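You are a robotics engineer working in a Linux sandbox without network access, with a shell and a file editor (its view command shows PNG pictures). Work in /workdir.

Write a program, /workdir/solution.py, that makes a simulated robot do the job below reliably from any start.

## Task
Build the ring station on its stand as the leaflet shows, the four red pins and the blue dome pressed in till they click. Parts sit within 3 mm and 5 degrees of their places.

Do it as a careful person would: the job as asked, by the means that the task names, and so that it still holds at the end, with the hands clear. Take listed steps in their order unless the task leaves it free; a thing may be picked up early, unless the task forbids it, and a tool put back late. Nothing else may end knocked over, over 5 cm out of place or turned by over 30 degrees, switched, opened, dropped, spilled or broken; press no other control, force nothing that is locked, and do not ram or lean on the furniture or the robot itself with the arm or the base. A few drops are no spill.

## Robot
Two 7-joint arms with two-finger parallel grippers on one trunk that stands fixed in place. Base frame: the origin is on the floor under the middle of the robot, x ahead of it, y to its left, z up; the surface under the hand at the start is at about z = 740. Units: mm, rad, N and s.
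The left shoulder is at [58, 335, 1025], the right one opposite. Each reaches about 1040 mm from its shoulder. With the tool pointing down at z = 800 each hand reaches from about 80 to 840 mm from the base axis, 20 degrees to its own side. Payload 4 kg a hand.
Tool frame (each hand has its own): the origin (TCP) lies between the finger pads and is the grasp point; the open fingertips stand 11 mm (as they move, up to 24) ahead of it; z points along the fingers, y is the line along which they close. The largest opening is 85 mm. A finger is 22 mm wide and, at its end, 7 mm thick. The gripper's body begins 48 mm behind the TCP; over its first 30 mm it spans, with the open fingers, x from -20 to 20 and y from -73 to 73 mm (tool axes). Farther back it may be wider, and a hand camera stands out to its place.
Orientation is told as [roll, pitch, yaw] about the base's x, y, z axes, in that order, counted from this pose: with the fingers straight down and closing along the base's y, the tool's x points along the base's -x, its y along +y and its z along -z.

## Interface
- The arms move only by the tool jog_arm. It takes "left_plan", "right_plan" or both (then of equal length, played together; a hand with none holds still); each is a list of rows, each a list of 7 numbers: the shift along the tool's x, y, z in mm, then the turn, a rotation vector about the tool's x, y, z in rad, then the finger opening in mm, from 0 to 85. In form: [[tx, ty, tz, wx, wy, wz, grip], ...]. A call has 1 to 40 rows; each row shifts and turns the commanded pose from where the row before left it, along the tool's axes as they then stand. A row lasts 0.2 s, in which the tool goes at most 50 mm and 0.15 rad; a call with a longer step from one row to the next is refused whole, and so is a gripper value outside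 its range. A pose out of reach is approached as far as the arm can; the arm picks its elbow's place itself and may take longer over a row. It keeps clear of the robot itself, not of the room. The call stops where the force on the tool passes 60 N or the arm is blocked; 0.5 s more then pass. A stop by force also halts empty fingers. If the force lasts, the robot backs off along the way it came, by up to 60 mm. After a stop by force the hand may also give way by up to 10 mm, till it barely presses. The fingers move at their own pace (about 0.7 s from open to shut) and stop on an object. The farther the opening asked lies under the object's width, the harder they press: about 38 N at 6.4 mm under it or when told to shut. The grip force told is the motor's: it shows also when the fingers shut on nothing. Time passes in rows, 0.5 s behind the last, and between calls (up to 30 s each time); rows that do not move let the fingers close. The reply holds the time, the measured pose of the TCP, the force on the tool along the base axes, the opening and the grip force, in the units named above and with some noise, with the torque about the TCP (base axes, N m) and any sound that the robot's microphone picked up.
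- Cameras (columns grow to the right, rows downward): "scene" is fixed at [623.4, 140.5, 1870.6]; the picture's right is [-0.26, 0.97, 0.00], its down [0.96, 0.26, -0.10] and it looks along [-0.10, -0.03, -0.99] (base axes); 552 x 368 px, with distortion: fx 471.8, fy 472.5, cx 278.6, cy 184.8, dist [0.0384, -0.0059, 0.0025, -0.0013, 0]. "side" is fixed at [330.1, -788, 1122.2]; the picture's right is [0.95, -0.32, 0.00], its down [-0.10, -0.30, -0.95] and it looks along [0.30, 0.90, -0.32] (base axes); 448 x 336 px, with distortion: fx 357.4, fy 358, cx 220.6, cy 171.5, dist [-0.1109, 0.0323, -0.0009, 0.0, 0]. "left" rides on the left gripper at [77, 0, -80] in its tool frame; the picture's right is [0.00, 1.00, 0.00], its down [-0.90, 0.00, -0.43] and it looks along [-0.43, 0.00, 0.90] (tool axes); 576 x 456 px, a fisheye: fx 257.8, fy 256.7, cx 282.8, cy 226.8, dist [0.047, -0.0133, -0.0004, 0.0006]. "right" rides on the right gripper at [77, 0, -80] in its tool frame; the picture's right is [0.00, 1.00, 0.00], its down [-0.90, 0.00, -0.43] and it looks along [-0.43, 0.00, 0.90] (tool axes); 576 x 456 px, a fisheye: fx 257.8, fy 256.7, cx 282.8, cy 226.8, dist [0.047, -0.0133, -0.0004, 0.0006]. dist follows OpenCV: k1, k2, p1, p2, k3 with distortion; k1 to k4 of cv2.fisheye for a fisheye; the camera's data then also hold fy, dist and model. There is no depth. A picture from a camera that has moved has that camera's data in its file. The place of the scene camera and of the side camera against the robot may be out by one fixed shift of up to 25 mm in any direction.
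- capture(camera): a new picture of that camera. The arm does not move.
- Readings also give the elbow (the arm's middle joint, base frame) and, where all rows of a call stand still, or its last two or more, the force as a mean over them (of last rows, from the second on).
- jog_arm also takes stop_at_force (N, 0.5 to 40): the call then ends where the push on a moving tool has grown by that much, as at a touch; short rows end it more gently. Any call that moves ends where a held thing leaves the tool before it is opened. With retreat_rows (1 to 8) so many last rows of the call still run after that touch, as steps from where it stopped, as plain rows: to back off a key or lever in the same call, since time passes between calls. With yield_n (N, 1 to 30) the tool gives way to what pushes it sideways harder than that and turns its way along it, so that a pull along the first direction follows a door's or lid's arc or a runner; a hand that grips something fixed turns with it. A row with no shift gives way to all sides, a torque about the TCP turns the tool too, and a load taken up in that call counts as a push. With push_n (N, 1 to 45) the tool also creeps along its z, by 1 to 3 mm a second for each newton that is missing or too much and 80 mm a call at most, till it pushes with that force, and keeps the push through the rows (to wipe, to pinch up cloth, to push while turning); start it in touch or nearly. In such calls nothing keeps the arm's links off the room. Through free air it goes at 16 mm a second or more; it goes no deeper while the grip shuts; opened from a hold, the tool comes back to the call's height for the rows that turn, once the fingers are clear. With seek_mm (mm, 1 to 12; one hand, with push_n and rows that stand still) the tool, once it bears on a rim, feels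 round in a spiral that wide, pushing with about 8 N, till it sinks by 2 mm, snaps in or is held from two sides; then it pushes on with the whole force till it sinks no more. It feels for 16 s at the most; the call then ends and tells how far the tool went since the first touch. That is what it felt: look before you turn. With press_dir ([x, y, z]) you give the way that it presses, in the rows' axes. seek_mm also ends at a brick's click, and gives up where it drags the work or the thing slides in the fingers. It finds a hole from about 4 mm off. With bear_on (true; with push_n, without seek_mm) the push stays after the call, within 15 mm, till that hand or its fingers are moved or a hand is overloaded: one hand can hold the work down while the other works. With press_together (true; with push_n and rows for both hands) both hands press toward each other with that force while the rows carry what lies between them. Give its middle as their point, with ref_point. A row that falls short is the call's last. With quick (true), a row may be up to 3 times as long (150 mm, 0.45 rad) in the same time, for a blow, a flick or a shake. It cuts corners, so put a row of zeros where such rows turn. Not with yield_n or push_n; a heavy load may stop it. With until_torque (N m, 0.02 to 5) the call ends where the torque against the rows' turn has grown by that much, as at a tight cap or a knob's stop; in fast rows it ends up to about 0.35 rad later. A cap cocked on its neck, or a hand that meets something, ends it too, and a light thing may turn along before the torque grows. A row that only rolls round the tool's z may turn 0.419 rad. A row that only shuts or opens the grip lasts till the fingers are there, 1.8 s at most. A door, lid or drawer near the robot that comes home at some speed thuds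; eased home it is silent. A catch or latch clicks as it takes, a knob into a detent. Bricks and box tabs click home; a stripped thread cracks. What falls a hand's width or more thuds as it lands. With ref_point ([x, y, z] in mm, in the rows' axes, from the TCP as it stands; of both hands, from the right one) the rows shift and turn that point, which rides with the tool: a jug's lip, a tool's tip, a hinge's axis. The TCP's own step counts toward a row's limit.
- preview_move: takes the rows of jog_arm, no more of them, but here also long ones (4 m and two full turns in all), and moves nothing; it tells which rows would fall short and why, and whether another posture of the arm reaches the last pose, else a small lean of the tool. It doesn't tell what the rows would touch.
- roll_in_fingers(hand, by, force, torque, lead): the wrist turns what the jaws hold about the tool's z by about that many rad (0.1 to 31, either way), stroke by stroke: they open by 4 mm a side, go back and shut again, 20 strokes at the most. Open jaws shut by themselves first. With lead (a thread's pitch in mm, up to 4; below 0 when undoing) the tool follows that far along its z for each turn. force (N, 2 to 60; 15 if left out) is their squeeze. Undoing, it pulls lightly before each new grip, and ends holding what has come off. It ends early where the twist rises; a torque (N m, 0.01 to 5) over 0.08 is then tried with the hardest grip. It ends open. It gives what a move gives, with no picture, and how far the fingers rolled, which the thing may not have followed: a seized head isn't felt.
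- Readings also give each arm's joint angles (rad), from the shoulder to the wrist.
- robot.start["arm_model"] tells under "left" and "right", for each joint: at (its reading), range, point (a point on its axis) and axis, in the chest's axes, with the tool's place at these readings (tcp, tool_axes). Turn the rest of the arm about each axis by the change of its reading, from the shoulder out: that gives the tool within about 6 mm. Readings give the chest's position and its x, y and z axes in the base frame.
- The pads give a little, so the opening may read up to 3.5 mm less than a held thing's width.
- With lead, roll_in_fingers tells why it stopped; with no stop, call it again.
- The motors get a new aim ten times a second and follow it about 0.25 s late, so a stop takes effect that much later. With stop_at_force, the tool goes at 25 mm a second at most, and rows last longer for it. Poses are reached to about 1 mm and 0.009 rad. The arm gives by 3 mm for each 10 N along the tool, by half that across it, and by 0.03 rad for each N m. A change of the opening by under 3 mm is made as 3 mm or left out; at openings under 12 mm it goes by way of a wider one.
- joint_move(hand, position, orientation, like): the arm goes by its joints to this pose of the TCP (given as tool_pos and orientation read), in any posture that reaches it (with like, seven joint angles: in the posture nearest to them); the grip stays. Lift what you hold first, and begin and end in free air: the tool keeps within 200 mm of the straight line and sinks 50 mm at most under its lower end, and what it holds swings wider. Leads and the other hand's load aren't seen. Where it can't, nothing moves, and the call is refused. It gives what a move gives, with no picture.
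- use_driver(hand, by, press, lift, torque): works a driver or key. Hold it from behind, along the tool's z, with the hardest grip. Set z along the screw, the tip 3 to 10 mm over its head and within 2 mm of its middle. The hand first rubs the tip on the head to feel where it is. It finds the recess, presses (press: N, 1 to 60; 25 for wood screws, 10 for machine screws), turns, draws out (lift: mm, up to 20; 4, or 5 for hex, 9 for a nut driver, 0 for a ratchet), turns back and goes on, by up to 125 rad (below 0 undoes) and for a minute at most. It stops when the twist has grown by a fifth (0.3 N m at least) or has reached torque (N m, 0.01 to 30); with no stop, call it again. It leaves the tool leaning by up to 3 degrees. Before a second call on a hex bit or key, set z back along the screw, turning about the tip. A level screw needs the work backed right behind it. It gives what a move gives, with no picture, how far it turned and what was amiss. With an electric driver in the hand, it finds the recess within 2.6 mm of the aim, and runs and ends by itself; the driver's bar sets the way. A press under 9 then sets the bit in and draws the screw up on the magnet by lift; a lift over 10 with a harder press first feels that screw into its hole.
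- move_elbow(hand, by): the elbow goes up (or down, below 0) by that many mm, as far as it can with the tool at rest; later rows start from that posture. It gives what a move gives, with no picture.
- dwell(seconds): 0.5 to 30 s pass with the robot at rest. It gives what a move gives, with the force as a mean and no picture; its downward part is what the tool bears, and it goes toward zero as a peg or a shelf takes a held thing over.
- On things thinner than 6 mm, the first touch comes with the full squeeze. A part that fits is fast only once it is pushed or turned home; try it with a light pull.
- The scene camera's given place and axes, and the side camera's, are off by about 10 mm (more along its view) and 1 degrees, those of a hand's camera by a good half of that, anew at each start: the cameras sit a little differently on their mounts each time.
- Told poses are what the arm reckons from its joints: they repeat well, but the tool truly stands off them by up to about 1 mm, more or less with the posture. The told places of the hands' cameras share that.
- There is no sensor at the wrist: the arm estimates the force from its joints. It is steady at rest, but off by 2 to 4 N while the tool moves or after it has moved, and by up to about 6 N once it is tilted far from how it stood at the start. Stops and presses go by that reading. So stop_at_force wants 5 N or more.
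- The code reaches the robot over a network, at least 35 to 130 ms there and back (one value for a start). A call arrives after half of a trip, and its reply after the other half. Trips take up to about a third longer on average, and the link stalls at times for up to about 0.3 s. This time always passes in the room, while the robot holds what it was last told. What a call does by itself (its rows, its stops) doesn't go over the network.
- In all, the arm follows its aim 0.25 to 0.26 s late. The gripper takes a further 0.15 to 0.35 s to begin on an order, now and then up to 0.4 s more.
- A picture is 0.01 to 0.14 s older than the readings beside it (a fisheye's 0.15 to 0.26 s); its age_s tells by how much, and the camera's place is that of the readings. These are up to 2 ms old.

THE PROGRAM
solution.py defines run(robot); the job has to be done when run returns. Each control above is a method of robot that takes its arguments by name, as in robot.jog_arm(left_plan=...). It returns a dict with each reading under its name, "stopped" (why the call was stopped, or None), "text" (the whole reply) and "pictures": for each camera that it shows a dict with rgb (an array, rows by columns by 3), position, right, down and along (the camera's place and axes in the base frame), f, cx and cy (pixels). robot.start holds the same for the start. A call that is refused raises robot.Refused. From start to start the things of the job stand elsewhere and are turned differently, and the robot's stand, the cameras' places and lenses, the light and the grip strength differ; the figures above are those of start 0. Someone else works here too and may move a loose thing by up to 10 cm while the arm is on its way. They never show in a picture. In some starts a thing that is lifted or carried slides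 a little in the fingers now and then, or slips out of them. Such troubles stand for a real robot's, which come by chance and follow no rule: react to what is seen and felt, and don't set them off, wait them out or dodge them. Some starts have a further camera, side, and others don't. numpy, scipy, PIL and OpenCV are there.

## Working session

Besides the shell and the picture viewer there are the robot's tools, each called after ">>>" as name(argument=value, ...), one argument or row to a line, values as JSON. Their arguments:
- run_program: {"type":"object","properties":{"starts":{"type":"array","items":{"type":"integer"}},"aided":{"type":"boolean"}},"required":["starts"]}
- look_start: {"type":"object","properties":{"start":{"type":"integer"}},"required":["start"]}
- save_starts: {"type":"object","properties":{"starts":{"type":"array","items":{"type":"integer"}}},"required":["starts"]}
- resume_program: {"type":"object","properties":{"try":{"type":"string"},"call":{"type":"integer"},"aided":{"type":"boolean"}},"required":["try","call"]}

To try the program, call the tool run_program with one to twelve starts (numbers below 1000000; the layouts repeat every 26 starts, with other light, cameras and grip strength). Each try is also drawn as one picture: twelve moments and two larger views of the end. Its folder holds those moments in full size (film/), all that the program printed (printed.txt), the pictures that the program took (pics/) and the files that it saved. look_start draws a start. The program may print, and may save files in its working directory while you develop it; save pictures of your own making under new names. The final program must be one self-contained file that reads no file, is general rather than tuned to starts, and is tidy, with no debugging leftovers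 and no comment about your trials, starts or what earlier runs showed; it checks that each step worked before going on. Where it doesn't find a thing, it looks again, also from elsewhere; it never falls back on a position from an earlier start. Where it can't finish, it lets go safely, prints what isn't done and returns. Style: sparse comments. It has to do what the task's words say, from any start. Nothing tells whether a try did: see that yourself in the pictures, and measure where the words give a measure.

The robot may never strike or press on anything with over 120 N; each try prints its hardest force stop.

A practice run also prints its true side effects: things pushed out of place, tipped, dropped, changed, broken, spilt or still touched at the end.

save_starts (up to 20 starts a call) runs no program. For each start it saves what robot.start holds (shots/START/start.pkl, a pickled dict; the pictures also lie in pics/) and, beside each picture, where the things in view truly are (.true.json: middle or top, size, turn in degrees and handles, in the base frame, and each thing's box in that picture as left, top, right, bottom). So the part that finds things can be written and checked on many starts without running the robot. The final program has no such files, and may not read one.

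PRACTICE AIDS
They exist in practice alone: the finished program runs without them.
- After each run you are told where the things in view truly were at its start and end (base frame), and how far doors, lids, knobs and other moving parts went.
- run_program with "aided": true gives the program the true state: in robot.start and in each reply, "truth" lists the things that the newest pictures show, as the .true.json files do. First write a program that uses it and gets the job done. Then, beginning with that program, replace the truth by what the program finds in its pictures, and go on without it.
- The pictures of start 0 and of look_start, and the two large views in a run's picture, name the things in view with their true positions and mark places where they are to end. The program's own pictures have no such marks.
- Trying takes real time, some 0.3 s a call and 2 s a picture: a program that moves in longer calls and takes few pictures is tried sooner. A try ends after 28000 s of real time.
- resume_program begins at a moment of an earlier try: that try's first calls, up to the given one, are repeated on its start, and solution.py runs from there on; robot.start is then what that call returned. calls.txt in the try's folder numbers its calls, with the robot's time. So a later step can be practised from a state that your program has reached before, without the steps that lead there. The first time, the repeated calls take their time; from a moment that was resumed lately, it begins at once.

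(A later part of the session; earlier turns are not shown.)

```bash
cd /workdir; sed -n 420,900p solution.py
```

```text
        """Blueness, lack of green and brightness at the points or pixels, all as logarithms."""
        pixels = self.project(points) if points.shape[-1] == 3 else points
        red, green, blue = np.log(sample(self.rgb, pixels) + 8).T
        return np.stack([blue - red, (red + blue) / 2 - green, green], -1) - self.balance

    def edges(self, shape, T, reach):
        """For each visible edge sample: the picture's edges across it, and how the pose moves it."""
        places, ways, outline = shape.seen_from(carry(inv(T), self.pose[:3, 3]))
        places, ways = carry(T, places), ways @ T[:3, :3].T
        keep = self.sees(places, np.minimum(self.depth, self.depths(carry(T, shape.skin)) + 6))
        keep &= np.abs((unit(places - self.pose[:3, 3]) * ways).sum(1)) < 0.95
        keep &= sample(self.fresh, self.project(places)) > 0.5
        if keep.sum() < 3:
            return None
        places, ways, pixels = places[keep], ways[keep], self.project(places[keep])
        moves = np.stack([self.project(places + 0.1 * axis) - pixels for axis in np.eye(3)], -1) * 10
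        along = unit(np.einsum("nij,nj->ni", moves, ways))
        across = along[:, ::-1] * [1, -1]
        push = np.einsum("ni,nij->nj", across, moves)
        steps = np.arange(-reach, reach + 1.0)
        line = pixels[:, None] + steps[:, None] * across[:, None]
        du, dv = (sample(slope, line) for slope in self.slopes)
        strong, astray = (np.linalg.norm(du * way[:, None, :1] + dv * way[:, None, 1:], axis=2)
                          for way in (across, along))
        before, middle, after = strong[:, :-2], strong[:, 1:-1], strong[:, 2:]
        peak = (middle > before) & (middle >= after) & (middle > 1.5 * astray[:, 1:-1])
        found = steps[1:-1] + np.clip((before - after) / (2 * (before + after - 2 * middle) - 1e-9), -0.5, 0.5)
        worth = peak * edge_worth(middle) * sample(self.fresh, line[:, 1:-1])
        best = np.argsort(-worth, axis=1)[:, :4]
        return (np.c_[push, np.cross(places - T[:3, 3], push)], np.take_along_axis(found, best, 1),
                np.take_along_axis(worth, best, 1), outline[keep], carry(inv(T), places))

    def explain(self, shape, T):
        """Sets aside the edges that this known thing accounts for."""
        found = self.edges(shape, T, 2)
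        for pixel in self.project(carry(T, found[4])) if found else []:
            cv2.circle(self.fresh, tuple(np.round(pixel * 8).astype(int).tolist()), 14, 0, -1, shift=3)

    def strange_edges(self, paint):
        """Edges of that paint that nothing explains: their rays, their headings if level, their worth."""
        du, dv = self.slopes
        uu, uv, vv = (du * du).sum(2), (du * dv).sum(2), (dv * dv).sum(2)
        strength = np.sqrt((uu + vv) / 2 + np.hypot((uu - vv) / 2, uv))
        rows, columns = np.nonzero(strength * self.fresh > 0.012)
        pixels, strong = np.c_[columns, rows].astype(float), strength[rows, columns]
        across = polar(1, np.arctan2(2 * uv, uu - vv)[rows, columns] / 2)[:, :2]
        ridge = strong >= np.maximum(sample(strength, pixels + across), sample(strength, pixels - across))
        keep = ridge & self.framed(pixels) & (self.depth[rows // 2, columns // 2] > 160)
        pixels, across, rays = pixels[keep], across[keep], self.rays(pixels[keep])
        painted = np.max([paints(self.tints(pixels + way * across))[:, paint] for way in (-2.5, 2.5)], 0)
        return (rays, level_heading(rays, self.rays(pixels + across[:, ::-1] * [1, -1]) - rays),
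                edge_worth(strong[keep]) * painted)


def level_heading(rays, ways):
    """Heading of the level line that looks like a line along `ways`."""
    return heading((ways * rays[..., 2:] - rays * ways[..., 2:]).T)


def edge_worth(strength):
    return strength ** 2 / (strength ** 2 + 0.035 ** 2)


def sample(image, pixels):
    if image.ndim == 3:
        return np.stack([sample(image[..., i], pixels) for i in range(3)], -1)
    return map_coordinates(image, [pixels[..., 1], pixels[..., 0]], np.float32, order=1, mode="nearest")


def ramp(value, low, high):
    return np.clip((value - low) / (high - low), 0, 1)


def paints(tints):
    """How grey or white, how red and how blue; the tints count from the plate's."""
    blueness, no_green = tints[..., 0], tints[..., 1]
    return np.stack([ramp(blueness, -0.58, -0.42) * ramp(blueness, 0.5, 0.3) * ramp(abs(no_green), 0.17, 0.09),
                     ramp(no_green, 0.04, 0.16) * ramp(blueness, -0.3, -0.6),
                     ramp(blueness, 0.2, 0.5) * ramp(blueness / 2 + no_green, 0.1, 0.28)], -1)


class Fit:
    """Pose of a shape from its edges in some views, near a guess with the given spread."""

    def __init__(self, views, shape, guess, spread, reaches=(6, 4), start=None):
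        self.pose, self.score, self.count = guess if start is None else start, 0.0, 0
        prior = np.diag(np.asarray(spread, float) ** -2) if np.ndim(spread) == 1 else spread
        self.firmness = prior
        for reach in reaches:
            found = [edges for edges in (view.edges(shape, self.pose, reach) for view in views) if edges]
            if not found:
                self.score = 0.0
                return
            J, where, worth, outline, _ = (np.concatenate(part) for part in zip(*found))
            away, step = offset(guess, self.pose), np.zeros(6)
            for width in np.geomspace(reach / 2.5, 0.7, 14):
                miss = where - (J @ step)[:, None]
                vote = worth * np.exp(-0.5 * (miss / width) ** 2)
                weight = 0.4 * vote / (vote.sum(1, keepdims=True) + 0.3) / max(width, 1) ** 2
                self.firmness = J.T @ (J * weight.sum(1, keepdims=True)) + prior
                step += np.linalg.solve(self.firmness, J.T @ (weight * miss).sum(1) - prior @ (away + step))
            self.pose = nudged(self.pose, step)
            hits = (worth * np.exp(-0.5 * (miss / 0.9) ** 2)).max(1)
            self.score, self.count = float(np.average(hits, weights=1 + outline)), len(hits)


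def score_of(fit):
    return fit.score


def shifted_poses(views, shape, T):
    """Where else on the table, within 10 cm, the views have edges that suit the shape."""
    shifts = np.array([(x, y, 0) for x, y in itertools.product(range(-100, 101, 4), repeat=2)], float)
    turned = [T @ spin(yaw * Z) for yaw in np.linspace(-0.4, 0.4, 17)]
    votes = np.zeros((len(turned), len(shifts)))
    for view in views[::2]:
        places, ways, _ = shape.seen_from(carry(inv(T), view.pose[:3, 3]))
        some = np.linspace(0, len(places) - 1, 200).astype(int)
        across = unit(view.project(carry(T, places[some] + ways[some])) - view.project(carry(T, places[some])))
        across = across[:, 0] ** 2 - across[:, 1] ** 2, 2 * across[:, 0] * across[:, 1]
        du, dv = view.slopes
        tensor = np.dstack([(dv * dv - du * du).sum(2), -2 * (du * dv).sum(2)])
        tensor = cv2.GaussianBlur(tensor / ((du * du + dv * dv).sum(2, keepdims=True) + 0.035 ** 2), (0, 0), 2)
        for row, P in zip(votes, turned):
            pixels = view.project(carry(P, places[some]) + shifts[:, None])
            column, line = np.clip(pixels, 0, view.size - 1).astype(int).transpose(2, 0, 1)
            row += ((tensor[line, column] * np.transpose(across)).sum(2) * view.framed(pixels)).sum(1)
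    best = np.argsort(-votes.max(0))[:10]
    return [pose(shifts[i]) @ turned[votes[:, i].argmax()] for i in best]


# ---------------------------------------------------------------- the kit
# Heights are in the stand's frame, whose origin is the middle of the plate's top.

BRICK, RING, SOCKET = 12.8, 80.0, np.radians(34)
BOARD, TABLE, SEAT, POST_TIP, STUD_TIP = -12.8, -21.8, 19.2, 46.2, 65.6
PIN_SHAFT, PIN_HEAD, DRUM_HIGH, DOME_HIGH = 33.0, 12.8, 25.6, 22.6
BOARD_MIDDLE, BOARD_HALF = np.array([5.0, 0.0]), np.array([150.0, 420.0])
TABLE_SPAN = np.array([[-425.0, -600.0], [380.0, 600.0]])
QUARTERS = np.arange(4) * TURN / 4


def stand_shape():
    shape = Shape().prism(rectangle(192, 192), BOARD, 0)
    for angle in (np.arange(8) + 0.5) * TURN / 8:
        shape.lathe([(7.8, 0), (7.8, SEAT), (2.4, SEAT), (2.4, POST_TIP - 2), (1.6, POST_TIP), (0, POST_TIP)],
                    polar(RING, angle), 24)
    for at in polar(RING, QUARTERS + SOCKET):
        shape.lathe([(7.9, 0), (7.9, SEAT), (0, SEAT)], at, 24).hole(at + SEAT * Z, 2.5)
    shape.lathe([(11.9, 0), (11.9, SEAT), (0, SEAT)]).prism(rectangle(7.8, 7.8), SEAT, 57.3)
    return shape.lathe([(2.4, 57.3), (2.4, STUD_TIP - 1), (1.5, STUD_TIP), (0, STUD_TIP)], facets=24)


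def beam_shape(pin_hole):
    half = np.radians(44.8)
    outline = np.vstack([circle(88, 60, -half, half), circle(72, 54, half, -half)])
    shape = Shape().prism(outline - [RING, 0], 0, BRICK)
    for at in polar(RING, [-TURN / 16, TURN / 16, pin_hole]) - RING * X:
        shape.hole(at + BRICK * Z, 2.75).hole(at, 2.75, -1)
    return shape


def cross_shape():
    arm = np.array([[12, -12, 0], [12, -8, 0], [68, -8, 0], [68, 8, 0], [12, 8, 0]])
    shape = Shape().prism(np.vstack([arm @ rot(a * Z).T for a in QUARTERS])[:, :2], 0, BRICK)
    for turn in (rot(a * Z) for a in QUARTERS):
        shape.edge(spaced([4.2, -4, BRICK], [4.2, 4, BRICK], 1) @ turn.T, turn @ Y, Z, Z, True)
    return shape


def drum_shape():
    shape = Shape(1.5).lathe([(0, 0), (20, 0), (20, DRUM_HIGH), (0, DRUM_HIGH)], facets=48)
    for height in (9.4, 16.2):
        shape.ring(height * Z, 20, (1, 0), (1, 0))
    return shape.hole(DRUM_HIGH * Z, 5.7).hole(0 * Z, 5.7, -1)


def dome_shape():
    cap = circle(1, 11, 0, TURN / 4) * [15.8, 11.4] + [0, DOME_HIGH - 11.4]
    return Shape(1.5).lathe([(0, 0), (15.8, 0), *cap], facets=48)


def pin_shape():
    return Shape(1.2).lathe([(0, -PIN_SHAFT), (1.2, -PIN_SHAFT), (2.5, 2.6 - PIN_SHAFT), (2.5, 0),
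                             (6.9, 0), (6.9, PIN_HEAD), (0, PIN_HEAD)])


def scenery():
    """Surface points of the pin block, of the leaflet and of the board's top."""
    rim = box_points(np.array([[*(BOARD_MIDDLE - BOARD_HALF), BOARD, *(BOARD_MIDDLE + BOARD_HALF), BOARD]]), 2)
    block = Shape(2).prism(rectangle(92, 92) + [75, -335], BOARD, 23).skin
    leaflet = Shape(3).prism(rectangle(345, 424) + [172, 0], -2, 0).skin
    return block, carry(pose([158, 0, -18], rot(-0.955 * Y)), leaflet), rim


# ---------------------------------------------------------------- the gripper

CAMERA = pose([77, 0, -80], np.column_stack([Y, unit([-0.902, 0, -0.4316]), unit([-0.4316, 0, 0.902])]))
PADS = pose(16 * Z)


def fingertip(opening):
    return np.sqrt(57 ** 2 - (opening / 2 - 6.3) ** 2) - 33


def finger_boxes(opening):
    tip, side = fingertip(opening), opening / 2
    one = np.array([[-11, side, tip - 38, 11, side + 7.5, tip],
                    [-8, side + 7, tip - 38, 8, side + 13, tip - 9],
                    [-14, side + 1, tip - 62, 14, side + 32, tip - 39],
                    [-20, side, -60, 20, side + 16, tip - 42],
                    [-20, 0, -85, 20, max(66, side + 31), -48]])
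    return np.vstack([one, one[:, [0, 4, 2, 3, 1, 5]] * [1, -1, 1, 1, -1, 1]])


def hand_boxes(opening):
    return np.vstack([finger_boxes(opening), [[-38, -45, -140, 38, 45, -72], [-48, -48, -330, 88, 48, -138],
                                              [58, -16, -108, 102, 16, -68], [-62, -25, -125, -30, 25, -80]]])


def box_points(boxes, gap):
    points = []
    for box in boxes:
        ticks = [np.linspace(a, b, int((b - a) / gap) + 2) for a, b in zip(box[:3], box[3:])]
        grid = np.stack(np.meshgrid(*ticks), -1).reshape(-1, 3)
        points.append(grid[((grid == box[:3]) | (grid == box[3:])).any(1)])
    return np.vstack(points)


@functools.lru_cache(None)
def hand_points(opening):
    boxes = hand_boxes(opening)
    return np.vstack([box_points(boxes[[0, 1, 5, 6]], 2.5), box_points(boxes, 9)])


def swung(held, pitch):
    """A held part's pose after it has turned between the pads."""
    return PADS @ spin(pitch * Y) @ inv(PADS) @ held


def droops(kind, held):
    """Angles by which a long part that is held off its middle may swing down."""
    lever = carry(held, kind.middle)[0]
    return [-0.3 * np.sign(lever) * step for step in range(1, 6) if kind.reach > 50 and abs(lever) > 18]


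def body_points(opening, kind=None, held=None):
    """Points of the hand and of its load, however that may swing."""
    load = [carry(swung(held, pitch), kind.shape.skin[::3]) for pitch in [0, *droops(kind, held)]] if kind else []
    return np.vstack([hand_points(int(np.clip(opening, 0, 85))), *load])


def in_tenths(heights):
    return np.int16(np.round(10 * heights))


class Ground:
    """Height map, in 1 mm cells, of the table and what is on it; heights are stored in tenths of a mm."""
    CORNER, SIZE = np.array([100, -800]), (1100, 1600)

    def __init__(self, tenths):
        self.tenths = tenths

    @classmethod
    def bare(cls, stand):
        x, y = (np.arange(size) + start for size, start in zip(cls.SIZE, cls.CORNER - stand[:2, 3]))
        on_board, in_wall = True, False
        for axis, middle, half, end in zip(stand[:2, :2].T, BOARD_MIDDLE, BOARD_HALF, TABLE_SPAN[1]):
            local = np.add.outer(np.float32(x * axis[0]), np.float32(y * axis[1]))
            on_board &= (local > middle - half) & (local < middle + half)
            in_wall |= local > end - 20
        wall, board, table = in_tenths(stand[2, 3] + np.array([1000, BOARD, TABLE]))
        return cls(np.select([in_wall, on_board], [wall, board], table))

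    def cells(self, points):
        cells = np.clip(np.round(points[..., :2] - self.CORNER), 0, np.array(self.SIZE) - 1).astype(int)
        return cells[..., 0], cells[..., 1]

    def under(self, points):
        return self.tenths[self.cells(points)] / 10

    def plus(self, things, margin):
        """With these things (their surface points) on it, widened by the margin."""
        tenths = self.tenths.copy()
        disc = cv2.getStructuringElement(cv2.MORPH_ELLIPSE, (2 * margin + 1,) * 2)
        for points in things:
            cells = np.array(self.cells(points))
            low, high = np.maximum(cells.min(1) - margin, 0), cells.max(1) + margin + 1
            patch = tenths[low[0]:high[0], low[1]:high[1]]
            layer = np.zeros_like(patch)
            np.maximum.at(layer, tuple(cells - low[:, None]), in_tenths(points[:, 2]))
            np.maximum(patch, cv2.dilate(layer, disc), out=patch)
        return Ground(tenths)

    def flooded(self, height):
        return Ground(np.maximum(self.tenths, in_tenths(height)))

    def gap(self, points):
        """How far the points could sink."""
        return float((points[:, 2] - self.under(points)).min())


# ---------------------------------------------------------------- kinds of parts

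PLAIN, RED, BLUE = range(3)
# How far off a part's pose may be, by the way it rests.
FLAT, TIPPED, LODGED = (4, 4, 0.8, 0.015, 0.015, 0.15), (4, 4, 3, 0.1, 0.1, 0.15), (2, 2, 1, 0.03, 0.03, 0.03)


class Grasp:
    """The hand's pose on a part. A makeshift grasp only serves to move the part to a better spot."""

    def __init__(self, shape, tips, cost, makeshift=False):
        x, y, z = carry(inv(tips), shape.skin).T
        pinched = y[(abs(x) < 12) & (z < 1)]
        self.width, self.cost, self.makeshift = np.ptp(pinched), cost, makeshift
        self.pose = tips @ pose([0, pinched.min() + self.width / 2, -fingertip(min(self.width, 85))])


def leaning(point, across, pitch, bias=10):
    """Fingertips that close along `across` and lean by `pitch`, with their lowest corner by `point`."""
    axes = rot(pitch * across) @ np.column_stack([np.cross(Z, across), across, -Z])
    return pose(point + 11 * abs(np.sin(pitch)) * Z - bias * pitch * np.cos(pitch) * np.cross(across, Z), axes)


def leanings(*pitches):
    """Each pitch to both sides, with the camera on either side."""
    return list(itertools.product(sorted({*pitches, *(-pitch for pitch in pitches)}), (1, -1)))


def all_round(shape, pinches):
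    """Makeshift grasps from all sides, for parts that have fallen; a pinch is a middle, an axis and a width."""
    grasps = []
    for (middle, across, width), flip, angle, depth in itertools.product(
            pinches, (1, -1), np.arange(20) * TURN / 20, (5, 0)):
        along = rot(angle * across) @ (X if across[2] else Z)
        tips = pose(middle + depth * along, np.column_stack([flip * np.cross(across, along), flip * across, along]))
        grasp = Grasp(shape, tips, 1 - depth / 5, True)
        if grasp.width < width + 3.5:
            grasps.append(grasp)
    return sorted(grasps, key=lambda grasp: grasp.cost)


class Kind:
    """A sort of part: its looks, how it may be taken and where it goes."""

    def __init__(self, name, shape, paint, order, places, entry, grasps, pinches, lying=np.eye(4), proud=0.0):
        self.name, self.shape, self.paint, self.order, self.places = name, shape, paint, order, places
        self.grasps = sorted((grasp for grasp in grasps if grasp.width < 60), key=lambda grasp: grasp.cost)
        self.rescues = all_round(shape, pinches)
        self.turns = [spin(TURN * i / order * Z) for i in range(order)]
        self.entry, self.proud, self.clicks = entry, proud, paint != PLAIN
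        self.count, self.leeway = len(places), 2.5 if lying[2, 2] < 0.5 else 4.5
        self.lying = raised(lying, -carry(lying, shape.skin)[:, 2].min())
        self.reach, self.middle = np.linalg.norm(shape.skin, axis=1).max(), shape.skin.mean(0)
        self.flip = pose(2 * self.middle[2] * Z, rot(np.pi * X))
        upright = self.lying[2, 2] > 0.9
        self.yaws = [0.0] if upright and order > 4 else np.arange(0, TURN / (order if upright else 1), TURN / 48)

    def tilt(self, T):
        """By what angle a part in this pose is off the way it should lie."""
        return abs(np.arccos(np.clip(T[2, 2], -1, 1)) - np.arccos(self.lying[2, 2]))

    def attitudes(self):
        """All orientations, finely spaced, but for those that look the same."""
        step = 0.22 if self.order <= 4 else 0.26
        for tip in np.linspace(0, np.pi / 2, 8) if self.paint == PLAIN else np.linspace(0, np.pi, 13):
            twists = np.arange(0, TURN / self.order, step / max(np.sin(tip), 1e-3)) if self.order <= 4 else [0]
            for twist, yaw in itertools.product(twists, np.arange(0, TURN, 0.13 if self.reach > 50 else 0.2)):
                yield rot(yaw * Z) @ rot(tip * X) @ rot(twist * Z)


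def beam_kind(name, pin_hole, bearing, height):
    shape = beam_shape(pin_hole)
    grasps = [Grasp(shape, leaning(polar(RING, angle, 2) - RING * X, flip * polar(1, angle), pitch),
                    3 * abs(angle) + 4 * pitch ** 2)
              for angle in (0, -0.14, 0.14, -0.6, 0.6) for pitch, flip in leanings(0, 0.3, 0.55, 0.75)]
    pinches = [(polar(RING, angle, BRICK / 2) - RING * X, across, width) for angle in np.arange(-3, 4) * 0.21
               for across, width in ((polar(1, angle), 16), (Z, BRICK))]
    places = [pose(polar(RING, angle, height), rot(angle * Z)) for angle in QUARTERS + bearing]
    kind = Kind(name, shape, PLAIN, 1, places, POST_TIP - height, grasps, pinches)
    kind.pin_hole = pin_hole
    return kind


def pin_kind():
    shape, lying = pin_shape(), spin(-TURN / 4 * Y)
    head = np.array([-PIN_HEAD / 2, 0, -5.2])
    grasps = [Grasp(shape, inv(lying) @ leaning(head, flip * Y, pitch, 14), pitch ** 2)
              for pitch, flip in leanings(0, 0.35, 0.6, 0.78, 0.95)]
    holds = [(0, head + along * X, 1.5, (0, 0.35, 0.6)) for along in (-8, 8, 21, 32, 40)]
    for skew, cost in ((0, 1.5), (0.25, 2), (-0.25, 2), (0.7, 3), (-0.7, 3), (1.1, 2), (-1.1, 2)):
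        holds += [(TURN / 4 + skew, head + polar(aside, skew + TURN / 4) + 12 * X * (abs(skew) < 0.5),
                   cost + abs(aside) / 7, (0, 0.3, 0.55)) for aside in (0, -8, 8)]
    grasps += [Grasp(shape, inv(lying) @ leaning(point, flip * polar(1, TURN / 4 + skew), pitch, 14),
                     cost + pitch ** 2, True)
               for skew, point, cost, pitches in holds for pitch, flip in leanings(*pitches)]
    pinches = [(PIN_HEAD / 2 * Z, Y, 14), (-15 * Z, Y, 5), (-26 * Z, Y, 5)]
    sockets = [pose(at) for at in polar(RING, QUARTERS + SOCKET, SEAT + 2 * BRICK)]
    return Kind("red pin", shape, RED, 24, sockets, PIN_SHAFT, grasps, pinches, lying, 14)


def cross_kind():
    shape = cross_shape()
    across_hub = Grasp(shape, leaning(2 * Z, unit(X + Y), 0), 0)
    grasps = [Grasp(shape, leaning(np.array([along, 0, 2]), flip * Y, pitch), 4 * pitch ** 2 + along / 15 + (flip < 0))
              for along in (30, 50) for pitch, flip in leanings(0, 0.3, 0.5)] + [across_hub]
    pinches = [(np.array([along, 0, BRICK / 2]), across, 16) for along in (35, 58) for across in (Y, Z)]
    return Kind("spoke cross", shape, PLAIN, 4, [pose(SEAT * Z)], STUD_TIP - SEAT, grasps, pinches)


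def round_kind(name, shape, paint, height, entry, held_at):
    grasps = [Grasp(shape, leaning(held_at * Z, Y, pitch), 4 * pitch ** 2)
              for pitch, flip in leanings(0, 0.25, 0.45, 0.65, 0.85) if flip > 0]
    size = np.ptp(shape.skin, axis=0)
    middles = [(aside, 0, held_at + 6) for aside in (0, -7, 7)] + [(0, 0, size[2] - 8)]
    pinches = [(np.array(middle), Y, size[1]) for middle in middles]
    pinches += [(np.array([aside, 0, size[2] / 2]), Z, size[2]) for aside in ((8, 12) if paint == PLAIN else (0,))]
    kind = Kind(name, shape, paint, 16, [pose(height * Z)], entry, grasps, pinches)
    kind.turns += [turn @ kind.flip for turn in kind.turns if paint == PLAIN]
    return kind


def make_kinds():
    """In the order of the leaflet's steps."""
    return [beam_kind("grey beam", SOCKET - TURN / 8, TURN / 8, SEAT),
            beam_kind("white beam", SOCKET, 0, SEAT + BRICK),
            pin_kind(),
            cross_kind(),
            round_kind("drum", drum_shape(), PLAIN, SEAT + BRICK, STUD_TIP - SEAT - BRICK, 5),
            round_kind("blue dome", dome_shape(), BLUE, SEAT + BRICK + DRUM_HIGH, 8, 2)]


class Part:
    def __init__(self, kind, T, spread=TIPPED):
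        self.kind, self.pose, self.spread = kind, T, spread
        self.fast = not kind.clicks

    @property
    def middle(self):
        return carry(self.pose, self.kind.middle)

    @property
    def skin(self):
        return carry(self.pose, self.kind.shape.skin)


# ---------------------------------------------------------------- the work cell

CALIBRATION_POSES = [(-2.1, 0.1), (-0.8, 0.4), (0.5, -0.35), (1.8, 0), (1, 0.2), (0, -0.2), (-1.3, 0)]
PARKED = np.array([320, 390, 940])
SURVEY_POINTS = [(70, 210), (130, 410), (-70, 420), (-250, 330), (-230, 100)]


class Cell:
    """Both arms, the stand, and what is known to lie around."""

    def __init__(self, robot):
        self.robot = robot
        self.arms = [Arm(robot, "left"), Arm(robot, "right")]
        self.shape, self.bench, self.slid = stand_shape(), None, np.eye(4)
        block, self.leaflet, self.board = scenery()
        self.scenery = np.vstack([block, self.leaflet])
        self.placed, self.loose, self.gone = [], [], []
        self.floor = self.skyline = None

    @property
    def stand(self):
        """The stand is loose: `bench` is its first pose, `slid` how it has moved since."""
        return self.bench @ self.slid

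    @property
    def fixed(self):
        return np.vstack([carry(self.stand, self.shape.skin), carry(self.bench, self.scenery)])

    def built(self, without=None):
        """Surface points of each part on the stand."""
        return [carry(self.stand, part.skin) for part in self.placed if part is not without]

    def snap(self, arm):
        arm.settle()
```

```bash
cd /workdir; sed -n 900,1330p solution.py
```

```text
        arm.settle()
        view = View(self.robot.capture(camera=arm.side)["pictures"][arm.side], arm.mount)
        view.tool = view.told @ inv(CAMERA)
        view.balance = arm.balance
        view.cover(carry(view.tool, box_points(finger_boxes(max(arm.opening, 0)), 1.5)))
        if self.bench is not None:
            view.cover(carry(self.bench, self.scenery))
        return view

    def find_stand(self, view):
        """The stand in one view, by its four red sockets."""
        red, green, blue = np.moveaxis(view.rgb, 2, 0)
        mask = (red > 2 * green + 5) & (red > 2 * blue) & (red > 50)
        _, _, stats, middles = cv2.connectedComponentsWithStats(np.uint8(mask))
        rays = view.rays(middles[1:][stats[1:, 4] > 12].reshape(-1, 2))
        rays = rays[rays[:, 2] < -0.3]
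        eye, rays = view.pose[:3, 3], rays / -rays[:, 2:]
        guesses = []
        for a, b in itertools.permutations(rays, 2):
            height = RING * np.sqrt(2) / np.linalg.norm(b - a)
            middle = (a + b) / 2 + np.cross(Z, b - a) / 2
            yaw = wrap(heading(a - middle) - SOCKET, TURN / 4)
            sockets = middle * height + polar(RING, QUARTERS + SOCKET + yaw)
            miss = np.linalg.norm(sockets[:, None] - rays * height, axis=2).min(1)
            if abs(eye[2] - height - 775) < 45 and (miss < 10).sum() >= 3:
                guesses.append((np.minimum(miss, 12).sum(), pose(eye + middle * height - 13 * Z, rot(yaw * Z))))
        guesses.sort(key=first)
        fits = [Fit([view], self.shape, T, [6, 6, 8, 0.02, 0.02, 0.04], (12, 7, 4, 3)) for _, T in guesses[:5]]
        best = max(fits, key=score_of, default=None)
        return best if best and best.score > 0.45 else None

    def hide_behind(self, view, without=None):
        for skin in self.built(without):
            view.cover(skin)

    def stand_in(self, views, without=None):
        """The stand's pose as these views show it, and the beams and the cross on it."""
        shape = self.shape.joined([(part.kind.shape, part.pose) for part in self.placed
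                                   if part is not without and part.kind.order <= 4])
        spread = (3, 3, 0.7, 0.003, 0.003, 0.02)
        fit = max((Fit(views, shape, self.stand, spread, (6, 4, 3), pose(shift) @ self.stand)
                   for shift in [0 * X, *polar(4, np.arange(6) * TURN / 6)]), key=score_of)
        if fit.score < 0.45:
            guesses = shifted_poses(views, shape, self.stand)
            far = max((Fit(views, shape, T, spread, (8, 5, 3)) for T in guesses), key=score_of)
            if far.score > max(fit.score + 0.05, 0.42) and far.count > 200:
                fit = far
        if fit.score < 0.35:
            return self.stand
        moved = offset(self.stand, fit.pose) * [1, 1, 0, 0, 0, 1]
        self.slid = inv(self.bench) @ nudged(self.stand, moved)
        if np.linalg.norm(moved) > 3:
            self.chart()
        return fit.pose

    def locate_stand(self):
        views = [View(self.robot.start["pictures"][arm.side]) for arm in self.arms]
        fits = [fit for fit in map(self.find_stand, views) if fit]
        for arm, y in itertools.product(self.arms, (220, 120)):
            if not fits:
                T = hand_pose([560, y * arm.sign, 1000], np.pi)
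                arm.swing(T, arm.chain.posture(T))
                fits = [fit for fit in [self.find_stand(self.snap(arm))] if fit]
        if not fits:
            raise Trouble("the stand is not to be seen")
        self.settle_on(max(fits, key=score_of).pose)

    def settle_on(self, stand):
        """Takes this as the stand's pose, with the table level under it."""
        self.bench = pose(stand[:3, 3], rot(heading(stand[:3, 0]) * Z))
        self.floor = Ground.bare(self.bench)
        self.chart()

    def chart(self):
        """Works out the heights that a travelling hand has to clear."""
        roof = carry(self.bench, box_points(np.array([[-85, -85, 70, 85, 85, 70]]), 10))
        unknown = [roof + (point - self.bench[:3, 3]) * [1, 1, 0] + (25 if self.near_stand(point) else -30) * Z
                   for point in self.gone]
        lying = [part.skin for part in self.loose]
        unseen = self.floor.flooded(self.stand[2, 3] + BOARD + DRUM_HIGH)
        self.skyline = unseen.plus([self.fixed, roof, *self.built(), *lying, *unknown], 20)

    def near_stand(self, point):
        return np.linalg.norm((point - self.stand[:3, 3])[:2]) < 170

    def at_stand(self, part):
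        """Does the part lie on the stand or against it?"""
        return (np.abs(carry(inv(self.stand), part.skin)[:, :2]).max(1) < 97).any()

    def aloft(self, body, T, room=12):
        """T, raised till these points of the hand and its load clear everything."""
        return raised(T, max(0, room - self.skyline.gap(carry(T, body))))

    def lifted(self, arm, room=12):
        """The hand's pose, raised clear of what stands on the table."""
        return raised(arm.aim, np.clip(room - self.skyline.gap(carry(arm.aim, arm.body())), 0, 180))

    def regroup(self, arm):
        """Brings the hand to open air, in the usual posture."""
        hub = hand_pose([450, self.stand[1, 3] / 2 + 230 * arm.sign, 980], np.pi)
        usual = arm.chain.posture(hub)
        arm.line(self.lifted(arm, 40))
        if arm.swing(hub, usual, 2 * (arm.q[5] > 0.3)):
            return
        arm.line(pose(hub[:3, 3] + [30, 0, 40], arm.aim[:3, :3]))
        bent = np.r_[arm.q[:5], max(arm.q[5], 0.5), arm.q[6]]
        arm.swing(arm.chain.forward(bent)[0], bent)
        arm.swing(hub, usual, 3)

    def travel(self, arm, T, detour=True):
        """Up, across and down to T: in a straight line if the wrist turns little, else by the joints."""
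        body = arm.body()
        ends = [self.lifted(arm), self.aloft(body, T)]
        near, far = ends
        for _ in range(4):
            near, far = arm.chain.drawn_in(near), arm.chain.drawn_in(far)
            start, goal = arm.chain.solve(near, arm.q[2]), arm.chain.posture(far, 0.06)
            if goal is None or start is None or arm.q[5] < 0:
                break
            start[6] = arm.q[6] + wrap(start[6] - arm.q[6])
            straight = np.abs(goal - arm.q)[[2, 4, 6]].max() < 0.6 and arm.q[5] > 0.2
            way = between(near, far, 25) if straight else \
                [arm.chain.forward(start + share * (goal - start))[0] for share in np.linspace(0, 1, 25)]
            lack = 8 - min(self.skyline.gap(carry(P, body)) for P in way + [far])
            if lack > 200:
                break
            if lack > 0:
                near, far = raised(near, lack + 6), raised(far, lack + 6)
                continue
            if straight:
                done = arm.through(ends[0], near, far, ends[1], T)
            else:
                done = arm.through(ends[0], near) and arm.swing(far, goal) and arm.through(ends[1], T)
            if done:
                return
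            if arm.stopped:
                raise Trouble(f"a move was stopped: {arm.stopped}")
            break
        if not detour:
            raise Trouble("found no way to a pose")
        self.regroup(arm)
        self.travel(arm, T, False)

    def make_way(self, arm):
        """Parks the other arm, and goes by the stand's pose as this one measured it."""
        self.park(self.arms[arm is self.arms[0]])
        if arm.stand is not None:
            self.settle_on(arm.stand)

    def park(self, arm):
        spot = PARKED * [1, arm.sign, 1]
        if np.linalg.norm(arm.aim[:3, 3] - spot) > 20:
            turn = np.clip(-arm.sign * arm.q[6], -2.4, 2.4)
            self.travel(arm, hand_pose(spot, heading(arm.chain.shoulder - spot) + turn))

    def vantage(self, arm, point, distance, turns=(0, 0.8, -0.8, 1.6, -1.6), sway=0.0):
        """The handiest pose from which the camera sees the point from about that far."""
        away = unit((point - arm.chain.shoulder) * [1, 1, 0])
        options = []
        for turn, lean, back in itertools.product(turns, (0, 0.2, 0.4), (0, 30, 60, 100, 160)):
            T = hand_pose((0, 0, 0), heading(-away) + turn, lean * np.cross(away, Z) + sway * away)
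            T[:3, 3] = point - carry(T @ CAMERA, distance * Z) - back * away
            T = self.aloft(arm.body(), T)
            slant = np.linalg.norm(unit(carry(T @ CAMERA, 0 * Z) - point)[:2])
            options.append((slant + back / 200 + 0.15 * np.linalg.norm(offset(arm.aim, T)[3:]), T))
        for _, T in sorted(options, key=first):
            if arm.chain.slack(T) > 15 and arm.chain.posture(T) is not None:
                return T
        raise Trouble("no place to look from")

    def look(self, arm, point, distance, **options):
        self.travel(arm, self.vantage(arm, np.array(point, float), distance, **options))
        return self.snap(arm)

    def calibrate(self, arm):
        """Finds how the camera truly sits on the hand, from several views of the stand."""
        seen = []
        for turn, sway in CALIBRATION_POSES:
            view = self.look(arm, self.stand[:3, 3] + 15 * Z, 205, turns=[turn * arm.sign], sway=sway * arm.sign)
            fit = self.find_stand(view)
            if fit:
                seen.append((view, inv(view.pose) @ fit.pose))
            if len(seen) < 4:
                continue

            def misses(x):
                mount, stand = nudged(np.eye(4), x[:6]), nudged(self.stand, x[6:])
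                return np.ravel([offset(stand, view.told @ mount @ relative) / [0.3, 0.3, 0.3, 0.002, 0.002, 0.002]
                                 for view, relative in seen])
            answer = least_squares(misses, np.zeros(12), loss="soft_l1", x_scale=[1, 1, 1, 0.01, 0.01, 0.01] * 2)
            if np.sort(np.abs(answer.fun).reshape(-1, 6).max(1))[3] < 2.5:
                arm.mount = nudged(np.eye(4), answer.x[:6])
                arm.stand = nudged(self.stand, answer.x[6:])
                self.settle_on(arm.stand)
                views, plate = [view for view, _ in seen], carry(arm.stand, polar(45, np.arange(40)))
                for view in views:
                    view.pose = view.told @ arm.mount
                arm.balance += np.median(np.vstack([view.tints(plate[view.sees(plate)]) for view in views]), 0)
                return views
        raise Trouble(f"the {arm.side} camera could not be calibrated")


# ---------------------------------------------------------------- finding parts

def tints_on(views, part):
    """The tints of the part's surface wherever the views show it."""
    skin, found = part.skin, [np.zeros((0, 3))]
    for view in views:
        own = view.depths(skin, 1)
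        inner = cv2.erode(np.uint8(cv2.erode(own, np.ones((2, 2))) < 1e4), np.ones((2, 2)))
        shown = skin[view.sees(skin, np.where(inner, np.minimum(view.depth, own - 7), 0))]
        found.append(view.tints(shown))
    return np.vstack(found)


def shaft_redness(views, T, ways):
    """How red the views are along a pin's shaft, for each way in which it might point from the head."""
    points = carry(T, PIN_HEAD / 2 * Z) + ways[:, None] * np.linspace(12, 34, 8)[:, None]
    seen = np.array([view.sees(points) for view in views])
    red = np.array([paints(view.tints(points.reshape(-1, 3)))[:, RED] for view in views]).reshape(seen.shape)
    return ((red * seen).sum((0, 2)) + 1) / (seen.sum((0, 2)) + 2)


def swivelled(views, T):
    """A pin's pose, turned about its head till the shaft lies where the views are red."""
    ways = np.vstack([polar(np.cos(rise), np.arange(0, TURN, 0.12 / np.cos(rise)), np.sin(rise))
                      for rise in np.linspace(-1.5, 1.5, 26)])
    way = ways[shaft_redness(views, T, ways).argmax()]
    across = unit(np.cross(way, Z))
    return pose(carry(T, PIN_HEAD / 2 * Z) + PIN_HEAD / 2 * way, np.column_stack([across, np.cross(across, way), -way]))


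def verdict(views, kind, fit):
    """How well a fit explains the views, by edges and by colour."""
    tints = tints_on(views, Part(kind, fit.pose))
    if len(tints) < 10 or fit.count < 20:
        return 0.0
    painted = paints(tints)[:, kind.paint].mean()
    if kind.paint == RED:
        painted = min(painted, shaft_redness(views, fit.pose, -fit.pose[None, :3, 2])[0])
    return fit.score * float(ramp(painted, 0.1, 0.45))


def best_views(views, point, most=3):
    def slant(view):
        ray = view.pose[:3, 3] - point
        return np.linalg.norm(ray) * (np.linalg.norm(ray) / ray[2]) ** 2 * (1 if view.sees(point) else 2)
    views = sorted((view for view in views if view.framed(view.project(point))), key=slant)
    return [view for view in views[:most] if slant(view) < 2.5 * slant(views[0])]


class Overview:
    """The paints on the table from above, put together from some views."""
    CELL = 2.5

    def __init__(self, views, cell):
        self.views, self.floor = views, cell.floor
        ticks = [np.arange(low, high, self.CELL) for low, high in zip(*(cell.stand[:2, 3] + TABLE_SPAN))]
        self.grid = np.dstack([*np.meshgrid(*ticks, indexing="ij"), np.zeros([len(t) for t in ticks])])
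        self.grid[..., 2] = cv2.GaussianBlur(np.minimum(cell.floor.under(self.grid), cell.stand[2, 3]), (0, 0), 3) + 11
        self.paints, total = np.zeros_like(self.grid), np.full(self.grid.shape[:2], 1e-12)
        for view in views:
            hidden = np.minimum(view.depth, view.depths(cell.fixed)) - 9
            hidden[view.depths(carry(cell.bench, cell.leaflet)) < 1e4] = 0
            ray = view.pose[:3, 3] - self.grid
            distance = np.linalg.norm(ray, axis=2)
            shown = ray[..., 2] > 0.5 * distance
            shown[shown] = view.sees(self.grid[shown], hidden)
            weight = (ray[shown, 2] / distance[shown]) ** 8 / distance[shown] ** 2
            self.paints[shown] += weight[:, None] * paints(view.tints(self.grid[shown]))
            total[shown] += weight
        self.paints = np.float32(self.paints / total[..., None])
        self.erase(carry(cell.stand, cell.shape.skin))

    def footprint(self, points, corner, size, widen=1):
        cells = np.round((points[:, :2] - corner) / self.CELL).astype(int)
        mask = np.zeros(size, np.uint8)
        mask[tuple(np.clip(cells, 0, np.array(size) - 1).T)] = 1
        return cv2.dilate(mask, np.ones((widen, widen), np.uint8)) > 0

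    def erase(self, points):
        self.paints[self.footprint(points, self.grid[0, 0, :2], self.grid.shape[:2], 5)] = 0

    def hints(self, kind):
        """Poses at which the paint has the part's outline, the likeliest first."""
        half = int(kind.reach / self.CELL) + 5
        paint = self.paints[..., kind.paint]
        best, yaws = np.zeros_like(paint), np.zeros(paint.shape)
        for yaw in kind.yaws:
            inside, near, far = (self.footprint(carry(spin(yaw * Z) @ kind.lying, kind.shape.skin), -half * self.CELL,
                                                (2 * half + 1,) * 2, widen) for widen in (1, 3, 7))
            stencil = inside / inside.sum() - (far ^ near) / (far ^ near).sum()
            answer = cv2.filter2D(paint, -1, np.float32(stencil))
            yaws[answer > best] = yaw
            best = np.maximum(best, answer)
        peaks = np.argwhere((best > 0.25) & (best == cv2.dilate(best, np.ones((7, 7), np.uint8))))
        for i, j in sorted(peaks, key=lambda peak: -best[tuple(peak)])[:24]:
            T = pose(self.grid[i, j], rot(yaws[i, j] * Z)) @ kind.lying
            covered = self.footprint(carry(T, kind.shape.skin), self.grid[0, 0, :2], self.grid.shape[:2])
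            if self.paints[covered, kind.paint].mean() > 0.25:
                yield T

    def resting(self, kind, T):
        """The ways in which the part may rest there: flat, or tipped over the board's edge."""
        skin = carry(T, kind.shape.skin)
        under = self.floor.under(skin)
        if np.ptp(under) < 1:
            return [(raised(T, -self.floor.gap(skin)), FLAT)]
        slope = np.linalg.lstsq(skin[:, :2] - skin[:, :2].mean(0), under - under.mean(), rcond=None)[0]
        axis = np.cross(unit([*slope, 0]), Z)
        tipped = [nudged(T, np.r_[0, 0, 0, angle * axis]) for angle in (0, 0.15, 0.35)]
        return [(raised(P, -self.floor.gap(carry(P, kind.shape.skin))), TIPPED) for P in tipped]

    def find(self, kind):
        """Yields parts of this outline, each with the views that show it."""
        for hint in self.hints(kind):
            views = best_views(self.views, hint[:3, 3])
            fit, spread = max(((Fit(views, kind.shape, T, spread, (8, 5, 3)), spread)
                               for T, spread in self.resting(kind, hint)), key=lambda pair: pair[0].score)
            part = Part(kind, fit.pose, spread)
            if kind.tilt(part.pose) < 0.55 and verdict(views, kind, fit) > 0.45:
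                self.erase(part.skin)
                yield part, views

    def blots(self, kind):
        """Spots with paint of this kind that no known part accounts for, the largest first."""
        paint = cv2.GaussianBlur(self.paints[..., kind.paint], (0, 0), 2 if kind.paint == RED else 3.5)
        peaks = (paint > 0.25) & (paint == cv2.dilate(paint, np.ones((31, 31), np.uint8)))
        return list(self.grid[peaks][np.argsort(-paint[peaks])])


def likely_poses(views, kind, point, floor):
    """Poses near the point, in any attitude, at which the part would cast the views' strange edges."""
    cell, size, ways = 3.0, np.array([100, 100, 42]), 8
    corner = np.r_[point[:2] - size[:2] * cell / 2, floor.tenths.min() / 10]
    grid = corner + cell * np.moveaxis(np.indices(size), 0, -1)
    above = grid[..., 2] > floor.under(grid) - cell
    strides, pad = np.array([size[1] * size[2], size[2], 1]), int(kind.reach / cell + 5) * size[1] * size[2]

    def way_of(angle):
        return np.round(angle / np.pi * ways).astype(int) % ways

    evidence = []
    for view in views:
        rays, angles, worth = view.strange_edges(kind.paint)
        eye, volume = view.pose[:3, 3], np.zeros((ways, *size), np.float32)
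        for z in corner[2] + cell * np.arange(size[2]):
            cells = np.round((eye + rays * (z - eye[2]) / np.minimum(rays[:, 2:], -0.05) - corner) / cell).astype(int)
            inside = ((cells >= 0) & (cells < size)).all(1)
            np.maximum.at(volume, (way_of(angles[inside]), *cells[inside].T), worth[inside])
        for axis in range(3):
            volume = np.maximum(volume, 0.55 * np.maximum(np.roll(volume, 1, axis), np.roll(volume, -1, axis)))
        evidence.append(np.pad(np.uint8(15.9 * volume * above).reshape(ways, -1), ((0, 0), (pad, pad))))
    outline = Shape()
    outline.edges = kind.shape.edges[::len(kind.shape.edges) // 170]
    found = []
    for R in kind.attitudes():
        votes = np.zeros(size.prod(), np.uint16)
        for view, volume in zip(views, evidence):
            ray = unit(point - view.pose[:3, 3])
            places, directions, _ = outline.seen_from(kind.middle - 220 * ray @ R)
            some = np.linspace(0, len(places) - 1, 16).astype(int)
            shifts = pad + np.round((places[some] - kind.middle) @ R.T / cell).astype(int) @ strides
            part = np.zeros(len(votes), np.uint8)
            for way, shift in zip(way_of(level_heading(ray, directions[some] @ R.T)), shifts):
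                part += volume[way, shift:shift + len(part)]
            votes += part
        best = votes.argmax()
        found.append((votes[best], pose(grid.reshape(-1, 3)[best] - R @ kind.middle, R)))
    poses, marks = [], np.zeros((0, 12, 3))
    for _, T in sorted(found, key=first, reverse=True)[:600]:
        mark = carry(T, kind.shape.skin[np.linspace(0, len(kind.shape.skin) - 1, 12).astype(int)])
        if (np.linalg.norm(marks - mark, axis=2).max(1) > kind.reach / 6).all():
            poses.append(T)
            marks = np.vstack([marks, [mark]])
    return poses[:40]


def hole_depth(views, T, angle):
    """How much darker a beam's upper face is at that angle than beside it."""
    face = np.sign(T[2, 2])
    points = carry(T, polar(RING, angle + np.array([0, -0.075, 0.075]), BRICK * (face > 0)) - RING * X)
    shades = [view.tints(points)[:, 2] for view in views
              if view.sees(points).all() and face * unit(view.pose[:3, 3] - points[0]) @ T[:3, 2] > 0.3]
    return np.median([min(shade[1:]) - shade[0] for shade in shades] or [0])


def right_side(views, kind, T):
    """A beam's pose, turned over if its pin hole shows on the other side."""
    mirrored = hole_depth(views, T, -kind.pin_hole) - hole_depth(views, T, kind.pin_hole)
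    return T @ kind.flip if mirrored > 0.2 else T


class Stock(Cell):
    """Keeps track of the loose parts."""

    def __init__(self, robot):
        super().__init__(robot)
        self.kinds = make_kinds()

    def missing(self, kind):
        held = [arm.part for arm in self.arms if arm.part]
        return max(0, kind.count - sum(part.kind is kind for part in self.loose + self.placed + held))

    def wanted(self):
        """The outlines to look for; both beams have the same."""
        grey, white, pin, cross, drum, dome = self.kinds
        return [kind for kind in (cross, grey, drum, dome, pin)
                if self.missing(kind) or kind is grey and self.missing(white)]

    def enter(self, part, views):
        """Lists a part that these views show."""
        grey, white = self.kinds[:2]
        if part.kind is grey:
            blueness, _, light = np.median(tints_on(views, part), 0)
            holes = [max(hole_depth(views, part.pose, side * kind.pin_hole) for side in (1, -1))
                     for kind in (grey, white)]
            if holes[1] - holes[0] + light - 3 * blueness > 0.7 or part.spread is LODGED and not self.missing(grey):
                part.kind = white
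            part.pose = right_side(views, part.kind, part.pose)
        if self.missing(part.kind):
            self.loose.append(part)

    def overview(self, views):
        overview = Overview(views, self)
        for part in self.loose:
            overview.erase(part.skin)
        return overview

    def take_stock(self, views):
        """Adds the lying parts in these views that are not known yet."""
```

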